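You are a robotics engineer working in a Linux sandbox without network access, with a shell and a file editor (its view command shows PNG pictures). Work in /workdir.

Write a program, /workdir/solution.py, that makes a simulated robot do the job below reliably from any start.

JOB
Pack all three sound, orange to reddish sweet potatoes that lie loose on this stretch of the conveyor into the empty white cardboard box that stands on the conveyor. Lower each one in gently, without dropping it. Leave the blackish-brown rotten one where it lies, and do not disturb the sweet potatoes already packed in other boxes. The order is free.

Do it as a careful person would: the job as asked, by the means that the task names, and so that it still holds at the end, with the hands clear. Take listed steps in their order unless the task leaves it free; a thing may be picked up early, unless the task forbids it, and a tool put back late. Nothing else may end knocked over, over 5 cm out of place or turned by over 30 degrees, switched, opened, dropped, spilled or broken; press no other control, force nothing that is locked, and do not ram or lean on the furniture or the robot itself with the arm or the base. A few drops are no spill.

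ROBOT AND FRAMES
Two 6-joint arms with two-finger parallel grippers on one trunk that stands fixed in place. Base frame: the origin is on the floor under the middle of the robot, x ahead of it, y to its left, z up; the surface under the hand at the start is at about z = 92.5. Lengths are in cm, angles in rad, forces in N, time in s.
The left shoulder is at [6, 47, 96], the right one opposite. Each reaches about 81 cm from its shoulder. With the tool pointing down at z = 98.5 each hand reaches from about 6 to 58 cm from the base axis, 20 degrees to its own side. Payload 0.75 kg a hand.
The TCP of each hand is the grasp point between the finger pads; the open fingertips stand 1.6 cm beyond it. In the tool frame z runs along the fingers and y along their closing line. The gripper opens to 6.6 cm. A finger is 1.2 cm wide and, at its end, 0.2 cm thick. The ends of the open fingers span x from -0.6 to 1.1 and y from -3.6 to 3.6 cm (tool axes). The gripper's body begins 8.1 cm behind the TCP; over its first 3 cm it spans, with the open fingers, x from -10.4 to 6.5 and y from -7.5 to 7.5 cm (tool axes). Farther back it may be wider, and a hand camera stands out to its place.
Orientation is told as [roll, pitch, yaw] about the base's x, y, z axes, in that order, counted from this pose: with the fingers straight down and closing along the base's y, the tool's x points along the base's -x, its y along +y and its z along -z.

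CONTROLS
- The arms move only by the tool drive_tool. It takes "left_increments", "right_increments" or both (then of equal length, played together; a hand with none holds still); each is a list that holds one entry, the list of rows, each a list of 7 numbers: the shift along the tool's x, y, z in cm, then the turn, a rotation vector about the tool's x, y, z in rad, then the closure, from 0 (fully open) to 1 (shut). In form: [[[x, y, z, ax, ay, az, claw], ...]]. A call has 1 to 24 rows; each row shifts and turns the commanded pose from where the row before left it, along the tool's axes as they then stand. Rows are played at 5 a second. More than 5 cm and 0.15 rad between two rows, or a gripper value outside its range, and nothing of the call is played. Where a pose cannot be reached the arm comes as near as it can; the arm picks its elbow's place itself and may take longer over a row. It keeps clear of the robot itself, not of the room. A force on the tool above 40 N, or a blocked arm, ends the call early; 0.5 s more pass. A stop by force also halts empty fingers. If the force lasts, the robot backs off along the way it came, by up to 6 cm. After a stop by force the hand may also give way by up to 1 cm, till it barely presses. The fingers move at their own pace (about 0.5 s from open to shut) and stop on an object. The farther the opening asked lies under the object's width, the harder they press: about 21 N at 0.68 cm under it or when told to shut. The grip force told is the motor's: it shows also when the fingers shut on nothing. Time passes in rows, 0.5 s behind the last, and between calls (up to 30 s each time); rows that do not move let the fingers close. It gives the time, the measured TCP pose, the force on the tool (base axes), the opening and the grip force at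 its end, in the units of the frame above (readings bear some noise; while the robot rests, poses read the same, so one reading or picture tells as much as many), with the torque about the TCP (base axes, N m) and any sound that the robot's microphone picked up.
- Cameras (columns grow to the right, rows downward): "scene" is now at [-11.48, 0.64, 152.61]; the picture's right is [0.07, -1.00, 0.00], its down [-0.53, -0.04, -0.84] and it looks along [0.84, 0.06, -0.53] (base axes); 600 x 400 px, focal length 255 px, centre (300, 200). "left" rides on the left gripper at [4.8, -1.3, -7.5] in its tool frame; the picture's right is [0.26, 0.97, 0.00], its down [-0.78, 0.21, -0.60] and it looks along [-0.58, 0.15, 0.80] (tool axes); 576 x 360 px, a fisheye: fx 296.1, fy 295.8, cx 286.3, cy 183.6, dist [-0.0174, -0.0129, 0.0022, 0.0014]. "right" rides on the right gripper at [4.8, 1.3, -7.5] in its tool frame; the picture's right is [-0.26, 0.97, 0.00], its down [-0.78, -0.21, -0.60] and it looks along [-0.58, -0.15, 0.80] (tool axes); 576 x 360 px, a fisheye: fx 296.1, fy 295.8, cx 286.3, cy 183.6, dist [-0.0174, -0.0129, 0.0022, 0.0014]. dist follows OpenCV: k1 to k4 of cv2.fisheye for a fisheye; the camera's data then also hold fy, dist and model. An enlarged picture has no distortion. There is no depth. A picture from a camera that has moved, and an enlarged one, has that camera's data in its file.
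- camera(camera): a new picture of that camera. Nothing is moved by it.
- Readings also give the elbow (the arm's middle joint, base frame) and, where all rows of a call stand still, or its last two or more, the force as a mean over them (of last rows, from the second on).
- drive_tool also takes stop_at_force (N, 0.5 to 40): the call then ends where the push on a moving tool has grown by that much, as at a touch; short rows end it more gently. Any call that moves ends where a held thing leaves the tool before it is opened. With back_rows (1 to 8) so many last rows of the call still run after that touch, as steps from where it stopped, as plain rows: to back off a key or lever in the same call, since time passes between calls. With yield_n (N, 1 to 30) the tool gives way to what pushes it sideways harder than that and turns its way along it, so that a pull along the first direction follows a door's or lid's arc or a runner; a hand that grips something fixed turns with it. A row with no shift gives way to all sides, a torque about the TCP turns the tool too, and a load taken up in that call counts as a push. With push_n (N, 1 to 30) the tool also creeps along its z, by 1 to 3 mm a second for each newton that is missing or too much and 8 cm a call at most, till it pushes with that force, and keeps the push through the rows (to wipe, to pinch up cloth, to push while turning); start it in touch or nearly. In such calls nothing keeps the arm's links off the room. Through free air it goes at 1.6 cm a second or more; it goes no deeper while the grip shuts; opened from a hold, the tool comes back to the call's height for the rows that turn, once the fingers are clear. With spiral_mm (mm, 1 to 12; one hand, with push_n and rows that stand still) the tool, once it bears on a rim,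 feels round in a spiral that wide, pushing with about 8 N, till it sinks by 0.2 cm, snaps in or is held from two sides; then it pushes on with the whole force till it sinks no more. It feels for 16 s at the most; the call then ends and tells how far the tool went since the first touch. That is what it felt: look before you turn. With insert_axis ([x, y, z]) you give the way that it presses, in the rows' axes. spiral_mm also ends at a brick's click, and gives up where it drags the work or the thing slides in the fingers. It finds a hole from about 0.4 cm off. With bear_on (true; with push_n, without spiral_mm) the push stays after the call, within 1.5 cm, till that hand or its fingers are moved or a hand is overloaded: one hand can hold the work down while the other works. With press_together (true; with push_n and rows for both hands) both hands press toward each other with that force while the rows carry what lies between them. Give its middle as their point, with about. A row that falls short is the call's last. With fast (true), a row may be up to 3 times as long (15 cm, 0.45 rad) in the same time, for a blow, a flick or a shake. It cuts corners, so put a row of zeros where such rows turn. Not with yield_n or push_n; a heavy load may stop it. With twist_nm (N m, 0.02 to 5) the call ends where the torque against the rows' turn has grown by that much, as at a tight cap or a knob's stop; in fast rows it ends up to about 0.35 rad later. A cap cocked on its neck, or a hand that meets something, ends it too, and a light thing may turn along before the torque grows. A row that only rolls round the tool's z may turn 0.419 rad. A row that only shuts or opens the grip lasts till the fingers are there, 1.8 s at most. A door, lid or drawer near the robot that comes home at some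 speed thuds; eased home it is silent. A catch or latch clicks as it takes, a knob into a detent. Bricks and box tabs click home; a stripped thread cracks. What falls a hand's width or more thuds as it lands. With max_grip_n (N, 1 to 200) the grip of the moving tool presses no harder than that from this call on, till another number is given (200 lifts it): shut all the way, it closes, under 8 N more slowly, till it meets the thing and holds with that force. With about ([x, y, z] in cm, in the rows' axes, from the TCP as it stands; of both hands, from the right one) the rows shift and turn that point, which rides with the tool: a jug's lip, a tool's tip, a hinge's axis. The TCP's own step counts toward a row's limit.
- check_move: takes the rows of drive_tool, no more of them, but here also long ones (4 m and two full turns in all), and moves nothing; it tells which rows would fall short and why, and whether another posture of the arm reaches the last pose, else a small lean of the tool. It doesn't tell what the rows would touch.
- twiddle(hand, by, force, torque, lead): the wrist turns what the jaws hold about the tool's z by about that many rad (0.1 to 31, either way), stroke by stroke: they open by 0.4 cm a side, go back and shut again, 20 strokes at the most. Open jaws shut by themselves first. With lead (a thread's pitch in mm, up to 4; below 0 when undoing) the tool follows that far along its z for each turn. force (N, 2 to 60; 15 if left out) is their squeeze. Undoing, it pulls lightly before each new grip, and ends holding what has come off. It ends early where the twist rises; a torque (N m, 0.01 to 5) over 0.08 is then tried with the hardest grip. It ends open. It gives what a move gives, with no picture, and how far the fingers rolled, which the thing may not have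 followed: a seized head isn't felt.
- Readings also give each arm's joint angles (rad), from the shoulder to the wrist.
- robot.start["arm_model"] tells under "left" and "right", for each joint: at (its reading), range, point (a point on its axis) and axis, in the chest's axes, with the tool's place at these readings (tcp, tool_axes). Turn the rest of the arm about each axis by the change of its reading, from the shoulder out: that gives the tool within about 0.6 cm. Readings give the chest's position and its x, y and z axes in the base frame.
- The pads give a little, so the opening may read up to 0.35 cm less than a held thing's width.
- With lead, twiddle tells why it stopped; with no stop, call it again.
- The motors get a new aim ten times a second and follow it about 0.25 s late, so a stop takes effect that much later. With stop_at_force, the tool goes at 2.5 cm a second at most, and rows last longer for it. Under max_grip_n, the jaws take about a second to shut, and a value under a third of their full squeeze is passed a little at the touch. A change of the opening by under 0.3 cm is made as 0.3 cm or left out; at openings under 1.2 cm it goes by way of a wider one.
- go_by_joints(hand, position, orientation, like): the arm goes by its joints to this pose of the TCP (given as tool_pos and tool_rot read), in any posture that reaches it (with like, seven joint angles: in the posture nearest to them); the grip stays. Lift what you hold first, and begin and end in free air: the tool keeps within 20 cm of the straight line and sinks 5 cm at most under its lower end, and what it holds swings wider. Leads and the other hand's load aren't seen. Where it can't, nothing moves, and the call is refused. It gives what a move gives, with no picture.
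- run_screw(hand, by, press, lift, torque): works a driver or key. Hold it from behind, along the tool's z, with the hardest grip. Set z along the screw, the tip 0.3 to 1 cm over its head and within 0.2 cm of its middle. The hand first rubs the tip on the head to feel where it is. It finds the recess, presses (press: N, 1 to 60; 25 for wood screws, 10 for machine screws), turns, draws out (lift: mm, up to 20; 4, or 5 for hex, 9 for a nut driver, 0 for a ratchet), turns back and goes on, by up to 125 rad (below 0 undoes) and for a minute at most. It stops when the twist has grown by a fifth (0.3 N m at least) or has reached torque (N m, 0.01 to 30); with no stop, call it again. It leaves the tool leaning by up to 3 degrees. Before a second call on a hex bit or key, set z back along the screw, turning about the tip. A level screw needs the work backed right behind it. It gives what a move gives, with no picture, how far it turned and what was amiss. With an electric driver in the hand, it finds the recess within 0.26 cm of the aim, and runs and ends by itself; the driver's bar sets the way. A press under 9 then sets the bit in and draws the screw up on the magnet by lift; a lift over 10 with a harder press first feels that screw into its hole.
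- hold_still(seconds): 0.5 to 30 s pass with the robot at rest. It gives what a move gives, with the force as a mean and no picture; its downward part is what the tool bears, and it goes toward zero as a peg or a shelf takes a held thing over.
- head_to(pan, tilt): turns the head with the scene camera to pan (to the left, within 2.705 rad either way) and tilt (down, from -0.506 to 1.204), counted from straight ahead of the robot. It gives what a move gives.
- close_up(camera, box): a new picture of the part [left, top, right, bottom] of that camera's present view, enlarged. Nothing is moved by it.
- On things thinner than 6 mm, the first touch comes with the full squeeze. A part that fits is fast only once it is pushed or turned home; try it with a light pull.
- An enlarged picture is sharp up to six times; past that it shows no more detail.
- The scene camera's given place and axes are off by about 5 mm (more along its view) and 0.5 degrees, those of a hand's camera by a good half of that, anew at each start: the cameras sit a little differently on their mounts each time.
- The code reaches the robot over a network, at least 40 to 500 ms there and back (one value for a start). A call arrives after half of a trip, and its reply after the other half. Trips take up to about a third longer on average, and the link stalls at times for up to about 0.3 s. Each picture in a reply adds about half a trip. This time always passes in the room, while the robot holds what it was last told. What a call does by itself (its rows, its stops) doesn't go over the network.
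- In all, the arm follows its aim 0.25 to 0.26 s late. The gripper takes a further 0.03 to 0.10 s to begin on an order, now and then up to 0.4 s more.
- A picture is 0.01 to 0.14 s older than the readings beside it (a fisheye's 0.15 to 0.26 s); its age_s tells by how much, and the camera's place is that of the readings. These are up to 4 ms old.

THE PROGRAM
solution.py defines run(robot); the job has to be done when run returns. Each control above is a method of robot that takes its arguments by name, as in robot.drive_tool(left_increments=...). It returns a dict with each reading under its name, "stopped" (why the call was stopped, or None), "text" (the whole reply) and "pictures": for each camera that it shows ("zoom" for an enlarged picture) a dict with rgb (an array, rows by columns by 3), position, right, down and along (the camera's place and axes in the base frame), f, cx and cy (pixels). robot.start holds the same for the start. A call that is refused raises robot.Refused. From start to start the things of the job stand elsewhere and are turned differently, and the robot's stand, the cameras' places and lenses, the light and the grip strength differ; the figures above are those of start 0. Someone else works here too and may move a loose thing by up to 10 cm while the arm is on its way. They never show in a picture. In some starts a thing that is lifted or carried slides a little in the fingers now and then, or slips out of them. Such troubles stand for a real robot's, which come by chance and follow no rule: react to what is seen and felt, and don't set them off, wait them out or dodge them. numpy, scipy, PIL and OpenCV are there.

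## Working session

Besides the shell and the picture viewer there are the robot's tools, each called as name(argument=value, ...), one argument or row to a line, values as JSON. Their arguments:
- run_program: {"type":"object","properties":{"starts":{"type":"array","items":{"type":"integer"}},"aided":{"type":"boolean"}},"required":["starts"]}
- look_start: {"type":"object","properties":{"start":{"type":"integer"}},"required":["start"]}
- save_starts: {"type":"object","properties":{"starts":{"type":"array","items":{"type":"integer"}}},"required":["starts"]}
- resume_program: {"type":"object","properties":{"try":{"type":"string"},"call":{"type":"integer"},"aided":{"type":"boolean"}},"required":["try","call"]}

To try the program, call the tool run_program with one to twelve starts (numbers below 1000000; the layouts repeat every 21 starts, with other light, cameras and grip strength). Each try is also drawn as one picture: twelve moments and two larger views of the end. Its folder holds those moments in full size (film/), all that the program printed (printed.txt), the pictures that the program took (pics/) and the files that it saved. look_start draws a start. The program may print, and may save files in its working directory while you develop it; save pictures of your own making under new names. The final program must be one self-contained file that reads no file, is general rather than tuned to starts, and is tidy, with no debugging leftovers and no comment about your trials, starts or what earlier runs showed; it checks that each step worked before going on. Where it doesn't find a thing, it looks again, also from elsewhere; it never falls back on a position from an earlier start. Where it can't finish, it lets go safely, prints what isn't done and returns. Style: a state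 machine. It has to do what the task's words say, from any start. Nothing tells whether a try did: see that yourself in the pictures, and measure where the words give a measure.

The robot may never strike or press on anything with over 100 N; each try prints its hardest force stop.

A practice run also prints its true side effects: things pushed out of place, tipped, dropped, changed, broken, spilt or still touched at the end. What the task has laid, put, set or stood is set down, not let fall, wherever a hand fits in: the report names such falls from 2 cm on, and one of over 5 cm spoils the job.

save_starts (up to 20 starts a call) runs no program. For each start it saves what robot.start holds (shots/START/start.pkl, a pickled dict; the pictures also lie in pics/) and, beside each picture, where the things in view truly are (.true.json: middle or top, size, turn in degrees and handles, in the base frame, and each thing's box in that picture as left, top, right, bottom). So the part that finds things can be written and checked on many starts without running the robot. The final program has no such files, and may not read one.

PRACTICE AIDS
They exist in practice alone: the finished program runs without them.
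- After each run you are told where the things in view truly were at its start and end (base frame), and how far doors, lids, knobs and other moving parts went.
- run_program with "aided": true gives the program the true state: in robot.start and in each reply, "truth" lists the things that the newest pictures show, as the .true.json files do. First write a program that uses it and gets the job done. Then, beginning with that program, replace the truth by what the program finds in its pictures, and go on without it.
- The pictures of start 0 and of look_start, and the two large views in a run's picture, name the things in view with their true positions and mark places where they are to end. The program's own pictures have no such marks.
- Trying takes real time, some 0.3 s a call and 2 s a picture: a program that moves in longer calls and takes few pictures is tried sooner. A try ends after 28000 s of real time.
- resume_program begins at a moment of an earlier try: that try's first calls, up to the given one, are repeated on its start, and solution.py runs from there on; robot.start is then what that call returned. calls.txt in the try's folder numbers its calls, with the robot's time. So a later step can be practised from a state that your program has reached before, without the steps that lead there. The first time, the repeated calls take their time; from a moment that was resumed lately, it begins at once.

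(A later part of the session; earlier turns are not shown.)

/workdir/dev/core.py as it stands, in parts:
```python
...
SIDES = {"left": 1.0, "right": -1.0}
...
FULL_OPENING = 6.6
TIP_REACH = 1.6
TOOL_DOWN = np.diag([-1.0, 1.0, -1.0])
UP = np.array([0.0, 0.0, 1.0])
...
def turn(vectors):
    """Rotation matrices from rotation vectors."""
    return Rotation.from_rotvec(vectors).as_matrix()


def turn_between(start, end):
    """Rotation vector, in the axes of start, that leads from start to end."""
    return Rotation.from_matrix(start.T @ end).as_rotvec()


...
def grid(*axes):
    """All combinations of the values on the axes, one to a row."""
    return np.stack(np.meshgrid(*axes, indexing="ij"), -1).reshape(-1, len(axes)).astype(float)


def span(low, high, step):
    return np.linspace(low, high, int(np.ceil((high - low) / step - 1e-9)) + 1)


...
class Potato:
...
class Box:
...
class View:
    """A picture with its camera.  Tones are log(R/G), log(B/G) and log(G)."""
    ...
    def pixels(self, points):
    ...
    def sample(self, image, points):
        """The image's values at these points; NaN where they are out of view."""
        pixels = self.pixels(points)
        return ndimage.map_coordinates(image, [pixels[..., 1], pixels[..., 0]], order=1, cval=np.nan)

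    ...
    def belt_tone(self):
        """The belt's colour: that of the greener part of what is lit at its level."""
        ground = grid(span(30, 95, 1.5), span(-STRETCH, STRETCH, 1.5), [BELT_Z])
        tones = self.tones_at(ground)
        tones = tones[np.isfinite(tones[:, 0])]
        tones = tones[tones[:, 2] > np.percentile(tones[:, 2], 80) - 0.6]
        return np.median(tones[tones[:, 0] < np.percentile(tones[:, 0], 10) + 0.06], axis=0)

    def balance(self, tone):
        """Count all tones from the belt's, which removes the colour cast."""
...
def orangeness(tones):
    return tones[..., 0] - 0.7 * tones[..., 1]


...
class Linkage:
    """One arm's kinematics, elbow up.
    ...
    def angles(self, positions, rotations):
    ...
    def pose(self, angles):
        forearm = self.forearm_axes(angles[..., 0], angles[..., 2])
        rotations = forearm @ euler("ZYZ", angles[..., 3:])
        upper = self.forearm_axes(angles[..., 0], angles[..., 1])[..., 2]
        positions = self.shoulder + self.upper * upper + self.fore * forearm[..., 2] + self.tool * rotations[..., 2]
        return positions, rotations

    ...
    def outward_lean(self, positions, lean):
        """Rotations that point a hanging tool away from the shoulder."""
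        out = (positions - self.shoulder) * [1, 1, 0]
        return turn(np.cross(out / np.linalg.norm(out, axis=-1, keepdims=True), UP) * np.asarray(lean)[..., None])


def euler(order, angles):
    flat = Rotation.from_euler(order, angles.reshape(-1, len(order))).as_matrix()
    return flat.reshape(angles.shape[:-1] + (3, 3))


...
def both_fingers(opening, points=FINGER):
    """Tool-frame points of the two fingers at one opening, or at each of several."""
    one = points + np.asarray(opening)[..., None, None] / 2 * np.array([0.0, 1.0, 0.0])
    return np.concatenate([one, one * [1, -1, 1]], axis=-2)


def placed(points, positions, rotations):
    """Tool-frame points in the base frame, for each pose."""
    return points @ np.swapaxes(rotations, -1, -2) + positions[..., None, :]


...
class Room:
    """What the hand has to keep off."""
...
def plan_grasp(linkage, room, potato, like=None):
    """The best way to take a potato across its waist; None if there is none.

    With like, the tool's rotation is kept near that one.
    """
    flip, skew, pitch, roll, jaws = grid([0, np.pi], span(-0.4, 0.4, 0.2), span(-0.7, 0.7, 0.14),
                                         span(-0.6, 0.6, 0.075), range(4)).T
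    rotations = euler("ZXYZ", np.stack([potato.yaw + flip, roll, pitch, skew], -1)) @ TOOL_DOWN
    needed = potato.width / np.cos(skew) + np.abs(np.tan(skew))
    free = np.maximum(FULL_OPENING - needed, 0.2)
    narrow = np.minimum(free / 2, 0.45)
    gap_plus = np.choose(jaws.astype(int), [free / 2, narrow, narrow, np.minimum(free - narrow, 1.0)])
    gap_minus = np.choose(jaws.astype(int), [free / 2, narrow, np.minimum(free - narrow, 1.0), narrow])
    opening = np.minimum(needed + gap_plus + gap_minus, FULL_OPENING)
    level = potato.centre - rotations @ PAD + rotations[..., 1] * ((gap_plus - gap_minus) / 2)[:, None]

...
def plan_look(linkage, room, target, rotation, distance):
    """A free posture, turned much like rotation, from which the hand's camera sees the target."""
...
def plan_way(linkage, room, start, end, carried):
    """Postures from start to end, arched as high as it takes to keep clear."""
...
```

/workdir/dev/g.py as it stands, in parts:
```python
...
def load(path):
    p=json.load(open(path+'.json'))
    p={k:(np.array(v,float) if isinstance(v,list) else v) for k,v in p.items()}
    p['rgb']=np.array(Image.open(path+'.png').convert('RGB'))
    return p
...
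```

```bash
cd /workdir/dev && python3 - <<'EOF'
s=open('p3_plan.py').read()
s=s.replace('''    flat = Rotation.from_euler(order, angles.reshape(-1, len(order))).as_matrix()
    return flat.reshape(angles.shape[:-1] + (3, 3))
''','''    """Rotations made of turns about the named axes, each carried along by those before it."""
    flat = np.eye(3)
    for name, angle in zip(order, angles.reshape(-1, len(order)).T):
        flat = flat @ turn(np.outer(angle, np.eye(3)["XYZ".index(name)]))
    return flat.reshape(angles.shape[:-1] + (3, 3))
''')
s=s.replace('euler("ZXYZ", np.stack([potato.yaw + flip, roll, pitch, skew], -1))','euler("ZXZY", np.stack([potato.yaw + flip, roll, skew, pitch], -1))')
open('p3_plan.py','w').write(s)
EOF
cat p1_head.py p2_vision.py p3_plan.py > core.py; time python3 t3.py
```

```text
 0 [40.5 39.4] c0.1 pit0 rol0 sk-0 o6.6 d1.6 s0.0 g1.4 | c0.0 [-3.6  8.8] lean0 tilt0 z115 0.4 0.2
 0 [52.8 29.6] c0.3 pit0 rol0 sk-0 o6.6 d1.6 s1.1 g2.2 | c0.8 [-2.3 -0.2] lean17 tilt17 z115 0.3 0.3
 0 [ 42.1 -30.3] c0.1 pit0 rol0 sk-0 o6.6 d1.3 s0.0 g2.6 | c0.2 [-0.8 -8.8] lean6 tilt-6 z114 0.3 0.3
 1 [50.  38.4] c0.0 pit0 rol-4 sk0 o6.6 d1.4 s0.1 g1.0 | c0.0 [-3.6  8.8] lean0 tilt0 z115 0.3 0.2
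 1 [52.8 29.6] c0.3 pit0 rol0 sk-0 o6.6 d1.6 s1.1 g2.2 | c0.8 [-2.3 -0.2] lean17 tilt17 z115 0.3 0.4
 1 [ 54.2 -34.5] c1.8 pit-0 rol-13 sk0 o6.6 d0.7 s0.2 g2.0 | c0.1 [ 0.6 -8.9] lean6 tilt6 z119 0.3 0.3
 2 [36.2 35.4] c6.4 pit-24 rol17 sk-0 o6.0 d0.5 s0.2 g0.2 | c0.2 [-4.9  8.8] lean6 tilt18 z115 1.2 0.2
 2 [52.8 29.6] c0.3 pit0 rol0 sk-0 o6.6 d1.6 s1.1 g2.2 | c0.5 [-2.2 -0.2] lean17 tilt17 z115 0.3 0.2
 2 [ 46. -31.] c0.0 pit0 rol0 sk-0 o6.6 d1.3 s0.0 g2.4 | c0.1 [ 0.6 -8.8] lean6 tilt6 z118 0.3 0.2
 3 [40.1 42. ] c0.1 pit0 rol0 sk0 o6.6 d1.6 s0.0 g1.5 | c0.0 [-3.6  8.8] leannan tilt0 z114 0.3 0.2
 3 [52.8 29.6] c0.3 pit0 rol0 sk-0 o6.6 d1.6 s1.1 g2.2 | c0.8 [-2.3 -0.2] lean17 tilt17 z115 0.3 0.4
 3 [ 41.4 -36.4] c0.0 pit0 rol0 sk-0 o6.6 d1.3 s0.0 g4.1 | c0.2 [-0.8 -8.8] lean6 tilt-6 z115 0.3 0.3
 4 [46.6 42.5] c0.1 pit0 rol0 sk0 o6.6 d1.6 s0.0 g6.7 | c0.0 [-3.6  8.8] lean0 tilt0 z115 0.3 0.2
 4 [52.8 29.6] c0.3 pit0 rol0 sk-0 o6.6 d1.6 s1.1 g2.2 | c0.8 [-2.3 -0.2] lean17 tilt17 z115 0.3 0.3
 4 [ 43.4 -38.4] c0.0 pit0 rol0 sk0 o6.6 d1.3 s0.0 g5.2 | c0.2 [-0.8 -8.8] lean6 tilt6 z115 0.3 0.3
 5 [52.8 24.6] c0.3 pit-8 rol-9 sk-0 o6.6 d1.2 s0.2 g1.5 | c0.1 [-2.2  7.4] lean11 tilt-3 z118 0.3 0.2
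 5 [40.  20.8] c1.2 pit24 rol-9 sk-0 o6.6 d1.0 s0.1 g0.9 | c2.7 [ 0.2 -1.1] lean34 tilt8 z116 0.4 0.8
 5 [ 40.8 -48.7] c0.1 pit0 rol0 sk0 o6.6 d1.3 s0.0 g1.6 | c0.9 [  0.3 -10.3] lean6 tilt1 z114 0.3 2.0
 6 [47.1 37. ] c0.1 pit0 rol0 sk-0 o6.6 d1.6 s0.0 g6.7 | c0.1 [-3.6  8.8] lean6 tilt-6 z115 0.3 0.1
 6 [52.8 24.6] c0.3 pit-8 rol-9 sk-0 o6.6 d1.2 s0.2 g1.5 | c1.3 [4.7 6. ] lean29 tilt-21 z119 0.3 0.3
 6 [ 45.2 -34.4] c0.2 pit0 rol0 sk0 o6.6 d1.3 s0.0 g1.7 | c0.0 [-3.6 -2.8] lean0 tilt0 z120 0.3 0.2
 7 [42.8 30. ] c0.2 pit0 rol0 sk-0 o6.6 d1.6 s0.0 g1.9 | c0.0 [-3.6  8.8] lean0 tilt-0 z114 0.3 0.2
 7 [52.8 29.6] c0.3 pit0 rol0 sk-0 o6.6 d1.6 s1.1 g2.2 | c0.8 [-2.3 -0.2] lean17 tilt17 z115 0.3 0.3
 7 [ 41.9 -29.8] c0.2 pit-8 rol0 sk-0 o6.6 d1.2 s0.0 g1.1 | c0.1 [-0.8 -8.9] lean6 tilt2 z115 0.3 0.2
 8 [37.9 37.5] c1.0 pit8 rol-13 sk0 o6.6 d1.0 s0.2 g0.7 | c0.0 [-3.6  8.8] lean0 tilt-8 z115 0.3 0.2
 8 [52.8 29.6] c0.3 pit0 rol0 sk-0 o6.6 d1.6 s1.1 g2.2 | c0.8 [-2.3 -0.2] lean17 tilt17 z115 0.3 0.3
 8 [ 40.8 -39.4] c0.1 pit0 rol0 sk-0 o6.6 d1.3 s0.0 g2.1 | c0.2 [-0.8 -8.8] lean6 tilt6 z115 0.3 0.3
 9 [47.8 34.6] c0.3 pit0 rol0 sk-0 o6.6 d1.6 s1.1 g2.2 | c0.0 [0.6 4.3] lean0 tilt-0 z114 0.3 0.2
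 9 [34.2 31.4] c1.3 pit-16 rol9 sk0 o6.6 d1.1 s0.1 g0.6 | c0.3 [-2.4 -4.2] lean6 tilt11 z117 0.3 0.3
 9 [ 43.2 -36.8] c0.0 pit0 rol0 sk-0 o6.6 d1.3 s0.0 g6.7 | c4.4 [ 4.6 -8.8] lean17 tilt-12 z115 0.3 1.8
10 [44.4 35.5] c0.2 pit-0 rol4 sk-0 o6.6 d1.4 s0.1 g1.0 | c0.0 [-3.6  7.3] lean0 tilt0 z118 0.3 0.1
10 [57.8 34.6] c0.3 pit0 rol-4 sk-0 o6.6 d1.4 s0.6 g1.8 | c1.0 [-0.8 -1.6] lean23 tilt23 z115 0.2 0.3
10 [ 57.7 -29.2] c0.4 pit-8 rol-4 sk-0 o6.6 d1.1 s0.7 g3.1 | c5.3 [-2.6 -8.9] lean17 tilt4 z119 0.3 0.7
11 [48. 38.] c0.1 pit0 rol0 sk0 o6.6 d1.6 s0.0 g3.7 | c0.0 [-3.6  8.8] lean6 tilt-6 z115 0.3 0.1
11 [57.8 29.6] c0.3 pit-8 rol0 sk-0 o6.6 d1.5 s0.9 g3.1 | c2.4 [4.4 4.6] lean34 tilt-23 z115 0.2 0.4
11 [ 47.7 -35.1] c0.0 pit0 rol0 sk0 o6.6 d1.3 s0.0 g4.8 | c0.1 [-3.6 -8.8] lean6 tilt6 z115 0.3 0.1
12 [38.9 36.4] c0.0 pit0 rol0 sk-0 o6.6 d1.6 s0.0 g0.9 | c0.1 [-3.6  8.8] lean6 tilt6 z114 0.2 0.1
12 [52.8 24.6] c0.3 pit-8 rol-9 sk-0 o6.6 d1.2 s0.2 g1.5 | c1.3 [4.7 6. ] lean29 tilt-21 z119 0.2 0.2
12 [ 50.4 -42.4] c0.1 pit0 rol0 sk-0 o6.6 d1.3 s0.0 g6.7 | c0.0 [-3.6 -2.8] lean0 tilt0 z117 0.2 0.2
13 [39.  43.8] c0.0 pit0 rol0 sk0 o6.6 d1.6 s0.0 g4.8 | c0.0 [0.6 4.3] lean0 tilt0 z115 0.2 0.2
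13 [47.8 34.6] c0.3 pit0 rol0 sk-0 o6.6 d1.6 s1.1 g2.2 | c0.0 [-3.6 -4.7] lean6 tilt6 z114 0.3 0.2
13 [ 37.7 -23.5] c0.5 pit0 rol9 sk-0 o6.6 d1.0 s0.2 g0.9 | c1.6 [ 4.4 -7.4] lean17 tilt5 z115 0.2 1.1
14 [39.1 41.2] c0.0 pit0 rol0 sk-0 o6.6 d1.6 s0.0 g2.5 | c0.0 [-3.6  8.8] lean0 tilt-0 z114 0.3 0.2
14 [52.8 29.6] c0.3 pit0 rol0 sk-0 o6.6 d1.6 s1.1 g2.2 | c0.8 [-2.3 -0.2] lean17 tilt17 z115 0.3 0.3
14 [ 47.6 -34.8] c0.1 pit0 rol0 sk0 o6.6 d1.3 s0.0 g2.0 | c0.2 [-0.8 -8.8] lean6 tilt6 z117 0.3 0.3
15 [35.7 35.3] c0.1 pit0 rol0 sk0 o6.6 d1.6 s0.0 g1.6 | c0.0 [-2.2  8.8] lean0 tilt-0 z114 0.3 0.2
15 [47.8 24.6] c0.3 pit-8 rol-9 sk-0 o6.6 d1.2 s0.2 g1.5 | c0.6 [-0.9 -0.1] lean23 tilt-15 z115 0.4 0.3
15 [ 42.8 -42.5] c0.1 pit0 rol0 sk0 o6.6 d1.3 s0.0 g4.9 | c0.1 [ 1.9 -8.8] leannan tilt-0 z115 0.4 0.3
16 [34.4 36.3] c0.1 pit0 rol-4 sk-0 o6.6 d1.4 s0.1 g1.0 | c0.0 [0.6 8.8] lean0 tilt-0 z115 0.4 0.2
16 [47.8 29.6] c0.3 pit0 rol0 sk-0 o6.6 d1.6 s1.1 g2.2 | c0.0 [-3.6 -0.2] lean6 tilt6 z115 0.3 0.2
16 [ 39.  -34.2] c0.0 pit0 rol0 sk-0 o6.6 d1.3 s0.0 g5.4 | c0.0 [ 0.6 -8.8] lean0 tilt0 z115 0.3 0.2
17 [38.2 36.3] c0.9 pit-0 rol13 sk-0 o6.6 d1.0 s0.2 g0.8 | c0.0 [-3.6  2.8] lean0 tilt0 z117 0.3 0.2
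17 [52.8 34.6] c0.3 pit0 rol0 sk-0 o6.6 d1.6 s1.1 g2.2 | c0.1 [3.3 8.8] lean6 tilt5 z115 0.3 0.2
17 [ 51.6 -34.6] c0.1 pit0 rol0 sk0 o6.6 d1.3 s0.0 g6.7 | c0.1 [-3.6 -8.8] lean6 tilt6 z115 0.3 0.2
18 [52.8 29.6] c0.3 pit0 rol0 sk-0 o6.6 d1.6 s1.1 g2.2 | c0.0 [-3.6  8.8] lean0 tilt0 z115 0.3 0.2
18 [39.2 29.5] c0.3 pit-0 rol4 sk-0 o6.6 d1.4 s0.1 g0.8 | c0.8 [-0.8 -1.6] lean23 tilt-23 z115 0.3 0.4
18 [ 49.4 -32.9] c0.2 pit0 rol0 sk-0 o6.6 d1.3 s0.0 g5.1 | c1.4 [-3.6 -9.1] lean0 tilt0 z114 0.3 1.6
19 [52.8 29.6] c0.3 pit0 rol0 sk-0 o6.6 d1.6 s1.1 g2.2 | c0.0 [-3.6  8.8] lean0 tilt0 z115 0.3 0.2
19 [38.8 26.5] c0.5 pit-16 rol4 sk-0 o6.6 d1.2 s0.1 g0.9 | c0.9 [5.7 6.1] lean23 tilt-5 z121 0.3 0.4
19 [ 46.3 -33.5] c0.1 pit0 rol0 sk-0 o6.6 d1.3 s0.0 g2.0 | c0.0 [-3.6 -8.8] lean0 tilt0 z117 0.3 0.2
20 [38.7 25.8] c0.1 pit0 rol0 sk0 o6.6 d1.6 s0.0 g2.2 | c0.1 [-3.6  8.8] lean6 tilt6 z118 0.3 0.1
20 [52.8 24.6] c0.3 pit-8 rol-9 sk-0 o6.6 d1.2 s0.2 g1.5 | c1.3 [4.7 6. ] lean29 tilt-21 z119 0.3 0.3
20 [ 47.  -35.5] c0.1 pit0 rol0 sk-0 o6.6 d1.3 s0.0 g2.7 | c0.0 [-3.6 -2.8] lean0 tilt-0 z116 0.3 0.2/workdir/dev/t3.py:27: RuntimeWarning: invalid value encountered in arccos
  print(o,f'| c{pl.cost:.1f} {box.local(pos)[:2]} lean{np.degrees(np.arccos(-R[2,2])):.0f} tilt{np.degrees(np.arcsin(ax[2])):.0f}',None if w is None else f'z{l.pose(w)[0][:,2].max():.0f}',f'{t1-t0:.1f} {t2-t1:.1f}')

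real	0m42.918s
user	0m40.796s
sys	0m2.219s
```

```bash
cd /workdir/dev && cat > p4_arm.py <<'EOF'
# ---------------------------------------------------------------- arms


class Trouble(Exception):
    """A step did not work out; the hand is to be freed and the job taken up again."""


def finger_outline():
    """Points on the open fingers' outline near their tips, with its direction and its outer side."""
    lines = []
    for s in (1.0, -1.0):
        front, back = np.array([-0.19, s * 3.32, TIP_REACH]), np.array([0.7, s * 3.32, TIP_REACH])
        lines += [(front, back - front, (0, 0, 1), 6),
                  (front, (-1.08, s * 0.3, -3.0), (-1, -0.6 * s, 0), 12),
                  (back + [0, s * 0.46, 0], (0.72, s, -3.0), (1, 0.3 * s, 0), 12)]
    rows = [(start + share * np.array(way), way, out) for start, way, out, count in lines
            for share in np.linspace(0, 1, count + 2)[1:-1]]
    return np.array(rows, float).transpose(1, 0, 2)


def find_mount_shift(view, position, rotation):
    """How far a hand's camera sits from its given place (tool frame), by where it sees the fingers."""
    points, ways, outs = finger_outline()
    normals = np.cross(ways, points - rotation.T @ (view.eye - position))
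    normals *= (np.sign((normals * outs).sum(1)) / np.linalg.norm(normals, axis=1))[:, None]
    light = view.tones[..., 2]
    shift, score = np.zeros(3), 0.0
    for reach, step, gaps in ((0.75, 0.15, (0.1, 0.25)), (0.15, 0.05, (0.05, 0.1)), (0.05, 0.025, (0.03, 0.06))):
        shifts = shift + grid(*[span(-reach, reach, step)] * 3)
        edge = points - shifts[:, None]
        steps = [view.sample(light, placed(edge + g * normals, position, rotation))
                 - view.sample(light, placed(edge - g * normals, position, rotation)) for g in gaps]
        scores = np.clip(np.nan_to_num(steps), -0.8, 0.8).mean((0, 2))
        shift, score = shifts[scores.argmax()], scores.max()
    return shift if score > 0.4 else np.zeros(3)


class Arm:
    """One arm with its gripper and camera.  aim is the commanded pose, which the tool trails."""

    def __init__(self, robot, name):
        self.robot, self.name = robot, name
        self.linkage = Linkage(robot.start, name)
        self.read(robot.start)
        self.aim = self.position, self.rotation
        self.home = self.linkage.angles(*self.aim)
        self.closure = 0.0
        view = View(robot.start["pictures"][name])
        self.mount_shift = find_mount_shift(view, self.position, self.rotation)
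        self.cover_fingers(view, self.rotation)
        self.belt_tone = view.belt_tone()

    def read(self, reply):
        self.position = np.array(reply[self.name + "_tool_pos"], float)
        self.rotation = Rotation.from_euler("xyz", reply[self.name + "_tool_rot"]).as_matrix() @ TOOL_DOWN
        self.opening = float(reply[self.name + "_width"])

    @property
    def angles(self):
        return self.linkage.angles(*self.aim)

    def drive(self, positions, rotations, **options):
        """Play the poses, one to a row.  False if the robot stopped on the way."""
        rows = []
        for position, rotation in zip(positions, rotations):
            rows.append([*(self.aim[1].T @ (position - self.aim[0])), *turn_between(self.aim[1], rotation),
                         self.closure])
            self.aim = position, rotation
        for part in np.array_split(np.array(rows), -(-len(rows) // 24)):
            reply = self.robot.drive_tool(**{self.name + "_increments": [part.tolist()]}, **options)
            self.read(reply)
            if reply["stopped"]:
                self.aim = self.position, self.rotation
                return False
        return True

    def follow(self, way, pace=3.5, **options):
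        """Go through these postures with a soft start and stop, by at most pace cm a row."""
        positions, rotations = self.linkage.pose(way)
        twists = Rotation.from_matrix(np.swapaxes(rotations[:-1], 1, 2) @ rotations[1:]).magnitude()
        shifts = np.linalg.norm(np.diff(positions, axis=0), axis=1)
        length = np.r_[0.0, np.cumsum(np.maximum(shifts / pace, twists / 0.125) + 1e-6)]
        count = int(np.ceil(length[-1])) + 2
        speeds = np.minimum(np.minimum(np.arange(1, count + 1), np.arange(count, 0, -1)), 3.0)
        marks = np.cumsum(speeds) / speeds.sum() * length[-1]
        angles = np.stack([np.interp(marks, length, column) for column in way.T], -1)
        positions, rotations = self.linkage.pose(angles)
        start = self.linkage.pose(way[0])
        fading = (1 - marks / length[-1])[:, None]
        return self.drive(positions + fading * (self.aim[0] - start[0]),
                          rotations @ turn(fading * turn_between(start[1], self.aim[1])), **options)

    def step_to(self, position, rotation=None, pace=2.0, **options):
        """Go straight by as much as the tool is off this pose, which makes up for its trailing."""
        shift = position - self.position
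        twist = np.zeros(3) if rotation is None else turn_between(self.rotation, rotation)
        count = int(max(np.linalg.norm(shift) / pace, np.linalg.norm(twist) / 0.1)) + 1
        shares = np.arange(1, count + 1)[:, None] / count
        return self.drive(self.aim[0] + shares * shift, self.aim[1] @ turn(shares * twist), **options)

    def settle_at(self, position, rotation, within=0.2):
        """Step to the pose till the tool is there.  False if it was stopped or stays off."""
        for _ in range(3):
            near = np.linalg.norm(position - self.position) < within
            if near and np.linalg.norm(turn_between(self.rotation, rotation)) < 0.03:
                return True
            if not self.step_to(position, rotation):
                return False
        return np.linalg.norm(position - self.position) < within + 0.5

    def set_fingers(self, opening, rows=1):
        """Open or shut to this width, over so many rows."""
        for closure in [1.0 - opening / FULL_OPENING]:
            closures = np.linspace(self.closure, np.clip(closure, 0.0, 1.0), rows + 1)[1:]
        self.closure = float(closures[-1])
        still = [[0.0] * 6 + [float(c)] for c in (*closures, self.closure, self.closure)]
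        self.read(self.robot.drive_tool(**{self.name + "_increments": [still]}))

    def cover_fingers(self, view, rotation):
        view.eye = view.eye + rotation @ self.mount_shift
        fingers = view.pixels(placed(both_fingers(self.opening), self.position, rotation))
        for finger in np.split(fingers, 2):
            cv2.fillConvexPoly(view.covered, cv2.convexHull(np.round(finger).astype(np.int32)), 1.0)

    def look(self):
        view = View(self.robot.camera(camera=self.name)["pictures"][self.name])
        self.cover_fingers(view, self.rotation)
        tone = self.belt_tone.copy()
        tone[2] = view.belt_tone()[2]
        return view.balance(tone)


EOF
cat > dev_log.py <<'EOF'


# ================= development logging
import pickle as _pk
np.set_printoptions(precision=2,suppress=True,linewidth=220)
class _Proxy:
    def __init__(s,r): s._r=r; s.start=r.start; s.n=0; s.last=r.start; s.truth=r.start.get('truth'); s.tag=''; _pk.dump(r.start,open('log_000.pkl','wb'))
    def __getattr__(s,k):
        f=getattr(s._r,k)
        if k=='Refused': return f
        def g(**kw):
            out=f(**kw); s.n+=1
            if out.get('truth'): s.truth=out['truth']
            if 't' in out: s.last=out
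            if out.get('pictures'):
                _pk.dump(dict(reply=out,last={a:b for a,b in s.last.items() if a!='pictures'},tag=s.tag),open(f'log_{s.n:03d}.pkl','wb'))
            if k=='drive_tool':
                h='left' if 'left_increments' in kw else 'right'
                print(f"  #{s.n} t{out['t']} {h[0]} {len(kw[h+'_increments'][0])}r p{out[h+'_tool_pos']} F{out[h+'_wrist_force']} w{out[h+'_width']} g{out[h+'_gripper_force']}",out['stopped'] or '',*[f'{a}:{b}' for a,b in out.items() if 'sound' in a or 'heard' in a or 'short' in a])
            return out
        return g
_run=run
def run(robot):
    global ROBOT
    ROBOT=_Proxy(robot); _run(ROBOT)
EOF
cat > exp1.py <<'EOF'
def run(robot):
    robot.head_to(pan=0.,tilt=.72)
    T=robot.start['truth'];tb=[t for t in T if 'box' in t['name']][0]['centre']
    P=[Potato(np.array(t['centre']),np.radians(t['yaw']),t['size'][0]-1,t['size'][1]) for t in T if t['name']=='sweet potato']
    room=Room(tb[0]-15.2,Box(tb[0]+.3,tb[1],0),P)
    for h in SIDES:
        A=Arm(robot,h);print(A.mount_shift,A.belt_tone)
        p=min([p for p in P if (p.centre[1]>tb[1])==(h=='left')],key=lambda p:p.centre[0])
        for yaw,lean,dist in [(0,0,16),(0,0,9),(0,.3,14),(1.5,0,16),(1.5,0,9),(2.6,0,14),(2.6,-.3,14),(-1.5,0,14),(-1.5,.3,14),(-2.6,0,14),(0,0,16)]:
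            a=plan_look(A.linkage,room,p.centre,A.linkage.outward_lean(p.centre,lean)@turn(yaw*UP)@TOOL_DOWN,dist)
            if a is None: continue
            w=plan_way(A.linkage,room,A.angles,a,both_fingers(6.6))
            if w is None: print('noway');continue
            A.follow(w);robot.tag=f'{yaw} {lean} {dist}';A.look()
        A.follow(plan_way(A.linkage,room,A.angles,A.home,both_fingers(6.6)))
EOF
cat p1_head.py p2_vision.py p3_plan.py p4_arm.py > core.py; cat core.py exp1.py dev_log.py > ../solution.py
```

```text
(no output)
```

run_program(
  starts=[6,14,3],
  aided=true,
)

```text
start 6: the program ran to its end; ended at 71 s after 47 calls; force stops 0; side effects: none; picture: runs/006_start6/film.png
truly, at the start (base frame, cm): sweet potato middle [45.2, -34.4, 94.1], turned -117.0 degrees; empty sweet potato box middle [48.2, -5.0, 100.3], turned 90.0 degrees; sweet potato middle [47.1, 37.0, 94.4], turned 110.0 degrees; sweet potato middle [52.8, 24.6, 94.4], turned 131.0 degrees; rotten sweet potato middle [81.0, 25.3, 94.1], turned -82.0 degrees
truly, at the end (base frame, cm): sweet potato middle [45.2, -34.4, 94.1], turned -117.0 degrees; empty sweet potato box middle [48.2, -5.0, 100.3], turned 90.0 degrees; sweet potato middle [47.1, 37.0, 94.4], turned 110.0 degrees; sweet potato middle [52.8, 24.6, 94.4], turned 131.0 degrees; rotten sweet potato middle [81.0, 25.3, 94.1], turned -82.0 degrees
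[ 0.05  0.2  -0.15] [-0.07 -0.02  5.53]
  #2 t3.5 l 8r p[43.39, 37.2, 110.45] F[-13.4, 2.8, -7.3] w6.6 g0.0 
  #4 t5.3 l 5r p[43.79, 37.08, 103.15] F[8.2, -1.2, 4.5] w6.6 g0.1 
  #6 t7.1 l 5r p[39.99, 37.87, 106.22] F[11.7, -2.6, 5.7] w6.6 g0.0 
  #8 t10.8 l 15r p[46.84, 33.66, 110.37] F[-15.8, 5.4, -10.0] w6.6 g0.1 
  #10 t12.8 l 5r p[47.14, 33.47, 102.28] F[17.7, -6.1, 4.7] w6.6 g0.0 
  #12 t15.8 l 11r p[50.04, 35.09, 108.28] F[-16.0, 3.7, -8.3] w6.6 g0.1 
  #14 t17.4 l 4r p[52.39, 34.56, 105.45] F[-23.1, 5.7, -10.6] w6.6 g0.0 
  #16 t21.7 l 18r p[50.58, 37.5, 106.32] F[23.7, -6.1, 8.3] w6.6 g0.1 
  #17 t25.7 l 17r p[47.16, 40.35, 107.42] F[18.6, -3.6, 7.0] w6.6 g0.0 
  #19 t27.5 l 5r p[43.09, 41.4, 106.87] F[13.7, -2.8, 5.2] w6.6 g0.0 
  #21 t30.7 l 12r p[49.99, 38.92, 108.34] F[-17.8, 3.3, -11.1] w6.6 g0.2 
  #23 t36.1 l 23r p[44.0, 37.0, 109.44] F[16.5, -4.1, 7.8] w6.6 g0.0 
  #25 t38.4 l 8r p[30.5, 47.05, 115.61] F[10.9, -1.9, 6.5] w6.6 g0.0 
[ 0.52  0.05 -0.17] [-0.08 -0.04  5.23]
  #26 t40.7 r 8r p[41.35, -34.59, 109.95] F[-15.4, -6.1, -10.8] w6.6 g0.0 
  #28 t42.5 r 5r p[41.8, -34.39, 103.35] F[6.2, 1.1, 6.6] w6.6 g0.0 
  #30 t44.2 r 5r p[38.14, -35.64, 105.87] F[14.4, 5.8, 6.9] w6.6 g0.2 
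  #32 t48.0 r 15r p[44.81, -37.84, 110.05] F[-18.2, -4.0, -13.1] w6.6 g0.2 
  #34 t49.8 r 5r p[45.13, -37.81, 103.21] F[7.5, 2.9, 7.1] w6.6 g0.0 
  #36 t52.7 r 11r p[48.12, -36.32, 108.03] F[-16.0, -4.3, -7.5] w6.6 g0.0 
  #38 t54.3 r 4r p[50.81, -35.43, 107.27] F[-30.7, -8.1, -14.9] w6.6 g0.1 
  #40 t58.7 r 18r p[48.4, -32.84, 108.28] F[27.2, 8.7, 12.3] w6.6 g0.0 
  #41 t62.7 r 17r p[45.2, -30.88, 107.81] F[12.5, 4.2, 9.4] w6.6 g0.1 
  #43 t64.7 r 5r p[41.35, -32.02, 106.97] F[14.8, 5.1, 7.0] w6.6 g0.1 
  #45 t68.5 r 15r p[41.59, -34.43, 109.99] F[-15.4, -5.3, -11.8] w6.6 g0.0 
  #47 t70.8 r 8r p[30.56, -47.01, 115.58] F[12.8, -0.4, 9.9] w6.6 g0.1

start 14: the program ran to its end; ended at 85 s after 49 calls; force stops 0; side effects: none; picture: runs/006_start14/film.png
truly, at the start (base frame, cm): sweet potato middle [47.6, -34.8, 94.1], turned 102.0 degrees; empty sweet potato box middle [48.2, 0.0, 100.3], turned 90.0 degrees; sweet potato middle [39.1, 41.2, 94.4], turned 13.0 degrees; sweet potato middle [52.8, 29.6, 94.4], turned 131.0 degrees
truly, at the end (base frame, cm): sweet potato middle [47.6, -34.8, 94.1], turned 102.0 degrees; empty sweet potato box middle [48.2, 0.0, 100.3], turned 90.0 degrees; sweet potato middle [39.1, 41.2, 94.4], turned 13.0 degrees; sweet potato middle [52.8, 29.6, 94.4], turned 131.0 degrees
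[-0.4   0.25  0.3 ] [-0.08 -0.05  5.24]
  #2 t3.2 l 5r p[35.58, 41.22, 110.86] F[1.8, 0.4, 7.6] w6.6 g0.0 
  #4 t5.4 l 5r p[35.68, 41.16, 103.66] F[4.2, -1.5, 7.5] w6.6 g0.1 
  #6 t7.6 l 5r p[31.87, 41.94, 106.51] F[9.6, -0.2, 8.1] w6.6 g0.0 
  #8 t11.9 l 15r p[38.7, 37.8, 110.37] F[-13.3, 4.2, -10.6] w6.6 g0.0 
  #10 t14.0 l 5r p[38.91, 37.71, 103.58] F[4.1, -1.1, 7.6] w6.6 g0.0 
  #12 t17.5 l 11r p[42.0, 39.25, 108.3] F[-14.2, 2.7, -10.6] w6.6 g0.1 
  #14 t19.6 l 5r p[45.95, 38.7, 106.65] F[-21.9, 3.9, -11.0] w6.6 g0.0 
  #16 t24.5 l 18r p[43.21, 41.86, 107.5] F[18.8, -3.1, 7.8] w6.6 g0.0 
  #17 t28.7 l 17r p[39.18, 44.66, 107.91] F[12.7, -1.3, 4.7] w6.6 g0.1 
  #19 t31.0 l 5r p[35.05, 45.4, 107.25] F[9.9, -0.1, 8.7] w6.6 g0.1 
  #21 t34.6 l 12r p[41.98, 43.13, 108.36] F[-13.9, 2.4, -10.4] w6.6 g0.0 
  #23 t40.4 l 23r p[36.02, 41.15, 109.92] F[12.7, -1.2, 6.3] w6.6 g0.0 
  #25 t42.6 l 5r p[30.37, 46.78, 115.16] F[0.5, -1.2, -10.1] w6.6 g0.0 
[ 0.25  0.17 -0.05] [-0.11 -0.06  5.11]
  #26 t45.1 r 8r p[43.91, -35.1, 110.12] F[-15.5, -5.0, -7.8] w6.6 g0.1 
  #28 t47.3 r 5r p[44.3, -34.95, 103.1] F[8.1, 2.0, 5.9] w6.6 g0.1 
  #30 t49.5 r 5r p[40.65, -36.0, 105.93] F[13.9, 4.8, 5.8] w6.6 g0.0 
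  #32 t53.7 r 15r p[47.22, -38.23, 110.15] F[-17.3, -2.0, -10.3] w6.6 g0.0 
  #34 t55.9 r 5r p[47.52, -38.27, 102.6] F[12.2, 2.6, 4.8] w6.6 g0.0 
  #36 t59.2 r 11r p[50.61, -36.75, 108.0] F[-20.3, -4.6, -9.2] w6.6 g0.0 
  #38 t61.4 r 4r p[52.86, -36.08, 105.45] F[-25.1, -6.5, -10.8] w6.6 g0.0 
  #40 t66.3 r 18r p[50.99, -33.23, 105.62] F[28.8, 7.6, 9.9] w6.6 g0.1 
  #41 t70.5 r 17r p[47.96, -31.31, 106.83] F[20.1, 5.4, 6.8] w6.6 g0.1 
  #43 t72.7 r 5r p[43.74, -32.47, 106.9] F[13.5, 4.5, 5.2] w6.6 g0.0 
  #45 t76.5 r 12r p[51.95, -32.49, 107.7] F[-26.0, -7.6, -12.7] w6.6 g0.1 
  #47 t82.3 r 23r p[44.61, -34.73, 109.14] F[17.9, 5.9, 8.7] w6.6 g0.2 
  #49 t85.1 r 8r p[30.57, -46.73, 115.64] F[11.6, 1.4, 9.2] w6.6 g0.0

start 3: the program ran to its end; ended at 81 s after 49 calls; force stops 0; side effects: none; picture: runs/006_start3/film.png
truly, at the start (base frame, cm): sweet potato middle [41.4, -36.4, 94.1], turned 172.0 degrees; empty sweet potato box middle [48.2, 0.0, 100.3], turned 90.0 degrees; sweet potato middle [40.1, 42.0, 94.4], turned 137.0 degrees; sweet potato middle [52.8, 29.6, 94.4], turned 131.0 degrees; rotten sweet potato middle [67.0, 28.4, 94.1], turned -54.0 degrees
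truly, at the end (base frame, cm): sweet potato middle [41.4, -36.4, 94.1], turned 172.0 degrees; empty sweet potato box middle [48.2, 0.0, 100.3], turned 90.0 degrees; sweet potato middle [40.1, 42.0, 94.4], turned 137.0 degrees; sweet potato middle [52.8, 29.6, 94.4], turned 131.0 degrees; rotten sweet potato middle [67.0, 28.4, 94.1], turned -54.0 degrees
[0.17 0.17 0.2 ] [-0.07 -0.11  5.08]
  #2 t3.0 l 5r p[36.57, 42.09, 110.87] F[-2.1, 1.1, 3.7] w6.6 g0.1 
  #4 t5.1 l 5r p[36.51, 41.98, 103.56] F[6.0, -0.3, 5.7] w6.6 g0.0 
  #6 t7.2 l 5r p[32.74, 42.55, 106.26] F[11.0, 0.2, 5.6] w6.6 g0.0 
  #8 t11.3 l 15r p[39.73, 38.58, 110.46] F[-11.9, 3.7, -8.1] w6.6 g0.1 
  #10 t13.3 l 5r p[39.92, 38.55, 103.58] F[4.5, -1.9, 5.3] w6.6 g0.1 
  #12 t16.6 l 11r p[43.0, 40.12, 108.49] F[-14.6, 2.0, -8.5] w6.6 g0.1 
  #14 t18.7 l 5r p[46.84, 39.53, 106.96] F[-20.1, 2.4, -8.7] w6.6 g0.0 
  #16 t23.3 l 18r p[44.28, 42.67, 107.22] F[18.7, -3.0, 5.8] w6.6 g0.0 
  #17 t27.5 l 17r p[40.18, 45.36, 107.73] F[15.5, -2.2, 6.7] w6.6 g0.1 
  #19 t29.5 l 5r p[36.11, 46.06, 107.13] F[11.9, -1.7, 5.8] w6.6 g0.1 
  #21 t33.0 l 12r p[42.81, 44.0, 108.44] F[-13.9, 1.5, -8.1] w6.6 g0.1 
  #23 t38.7 l 23r p[36.99, 41.91, 109.8] F[8.5, -0.1, 0.5] w6.6 g0.1 
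  #25 t40.8 l 5r p[30.53, 47.01, 115.22] F[4.2, -1.5, -5.3] w6.6 g0.2 
[ 0.03 -0.03 -0.1 ] [-0.12 -0.07  5.21]
  #26 t42.9 r 7r p[37.54, -36.54, 110.12] F[-11.6, -4.9, -6.9] w6.6 g0.0 
  #28 t45.0 r 5r p[38.03, -36.34, 103.47] F[1.2, 0.0, 5.7] w6.6 g0.0 
  #30 t47.1 r 5r p[34.29, -37.47, 106.08] F[10.8, 2.6, 6.5] w6.6 g0.1 
  #32 t51.2 r 15r p[40.99, -39.91, 110.03] F[-13.2, -1.1, -9.3] w6.6 g0.1 
  #34 t53.2 r 5r p[41.29, -39.92, 103.3] F[4.1, 1.0, 5.7] w6.6 g0.0 
  #36 t56.5 r 11r p[44.21, -38.27, 107.94] F[-14.6, -3.9, -9.3] w6.6 g0.1 
  #38 t58.6 r 5r p[48.25, -37.09, 106.62] F[-20.3, -5.3, -9.7] w6.6 g0.0 
  #40 t63.3 r 18r p[45.57, -34.5, 106.77] F[21.7, 5.8, 8.1] w6.6 g0.0 
  #41 t67.5 r 17r p[41.57, -32.85, 107.25] F[17.5, 5.8, 6.9] w6.6 g0.1 
  #43 t69.5 r 5r p[37.4, -34.1, 107.22] F[11.4, 4.9, 6.2] w6.6 g0.1 
  #45 t73.0 r 12r p[42.14, -35.88, 108.01] F[-14.0, -3.9, -8.7] w6.6 g0.1 
  #47 t78.7 r 23r p[38.36, -36.37, 109.44] F[14.3, 4.0, 5.8] w6.6 g0.0 
  #49 t81.1 r 7r p[30.63, -46.95, 115.77] F[11.0, 1.1, 8.9] w6.6 g0.0
```

```bash
cd /workdir/dev && cat > t4.py <<'EOF'
from core import *
import pickle,glob,sys
from PIL import Image
np.set_printoptions(precision=1,suppress=True,linewidth=200)
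class R_:
    def __init__(s,st): s.start=st
def looks(run):
    st=pickle.load(open(run+'/log_000.pkl','rb'));rb=R_(st);A={h:Arm(rb,h) for h in SIDES}
    for f in sorted(glob.glob(run+'/log_*.pkl'))[1:]:
        d=pickle.load(open(f,'rb'));h=list(d['reply']['pictures'])[0]
        if h not in A: continue
        a=A[h];a.read(d['last']);rb.camera=lambda camera:d['reply']
        yield a,a.look(),d,st
if __name__=='__main__':
  ims=[]
  for run in ['../runs/006_start6','../runs/006_start14','../runs/006_start3']:
    for i,(a,v,d,st) in enumerate(looks(run)):
        if i in (0,1,3,6,12,15):
            im=d['reply']['pictures'][a.name]['rgb'].copy()
            m=((orangeness(v.tones)>.24)&(v.tones[...,0]>.16)&(v.tones[...,2]>-1.5)).astype(np.uint8)
            cv2.drawContours(im,cv2.findContours(m,cv2.RETR_LIST,cv2.CHAIN_APPROX_NONE)[0],-1,(255,0,255),1)
            cv2.drawContours(im,cv2.findContours((v.covered>0).astype(np.uint8),cv2.RETR_LIST,cv2.CHAIN_APPROX_NONE)[0],-1,(255,255,0),1)
            cv2.drawContours(im,cv2.findContours((v.green>.5).astype(np.uint8),cv2.RETR_LIST,cv2.CHAIN_APPROX_NONE)[0],-1,(0,0,255),1)
            ims.append(im)
  Image.fromarray(np.vstack([np.hstack(ims[i:i+3]) for i in range(0,12,3)])).save('../pics/a.png')
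EOF
python3 t4.py
```

```text
(no output)
```

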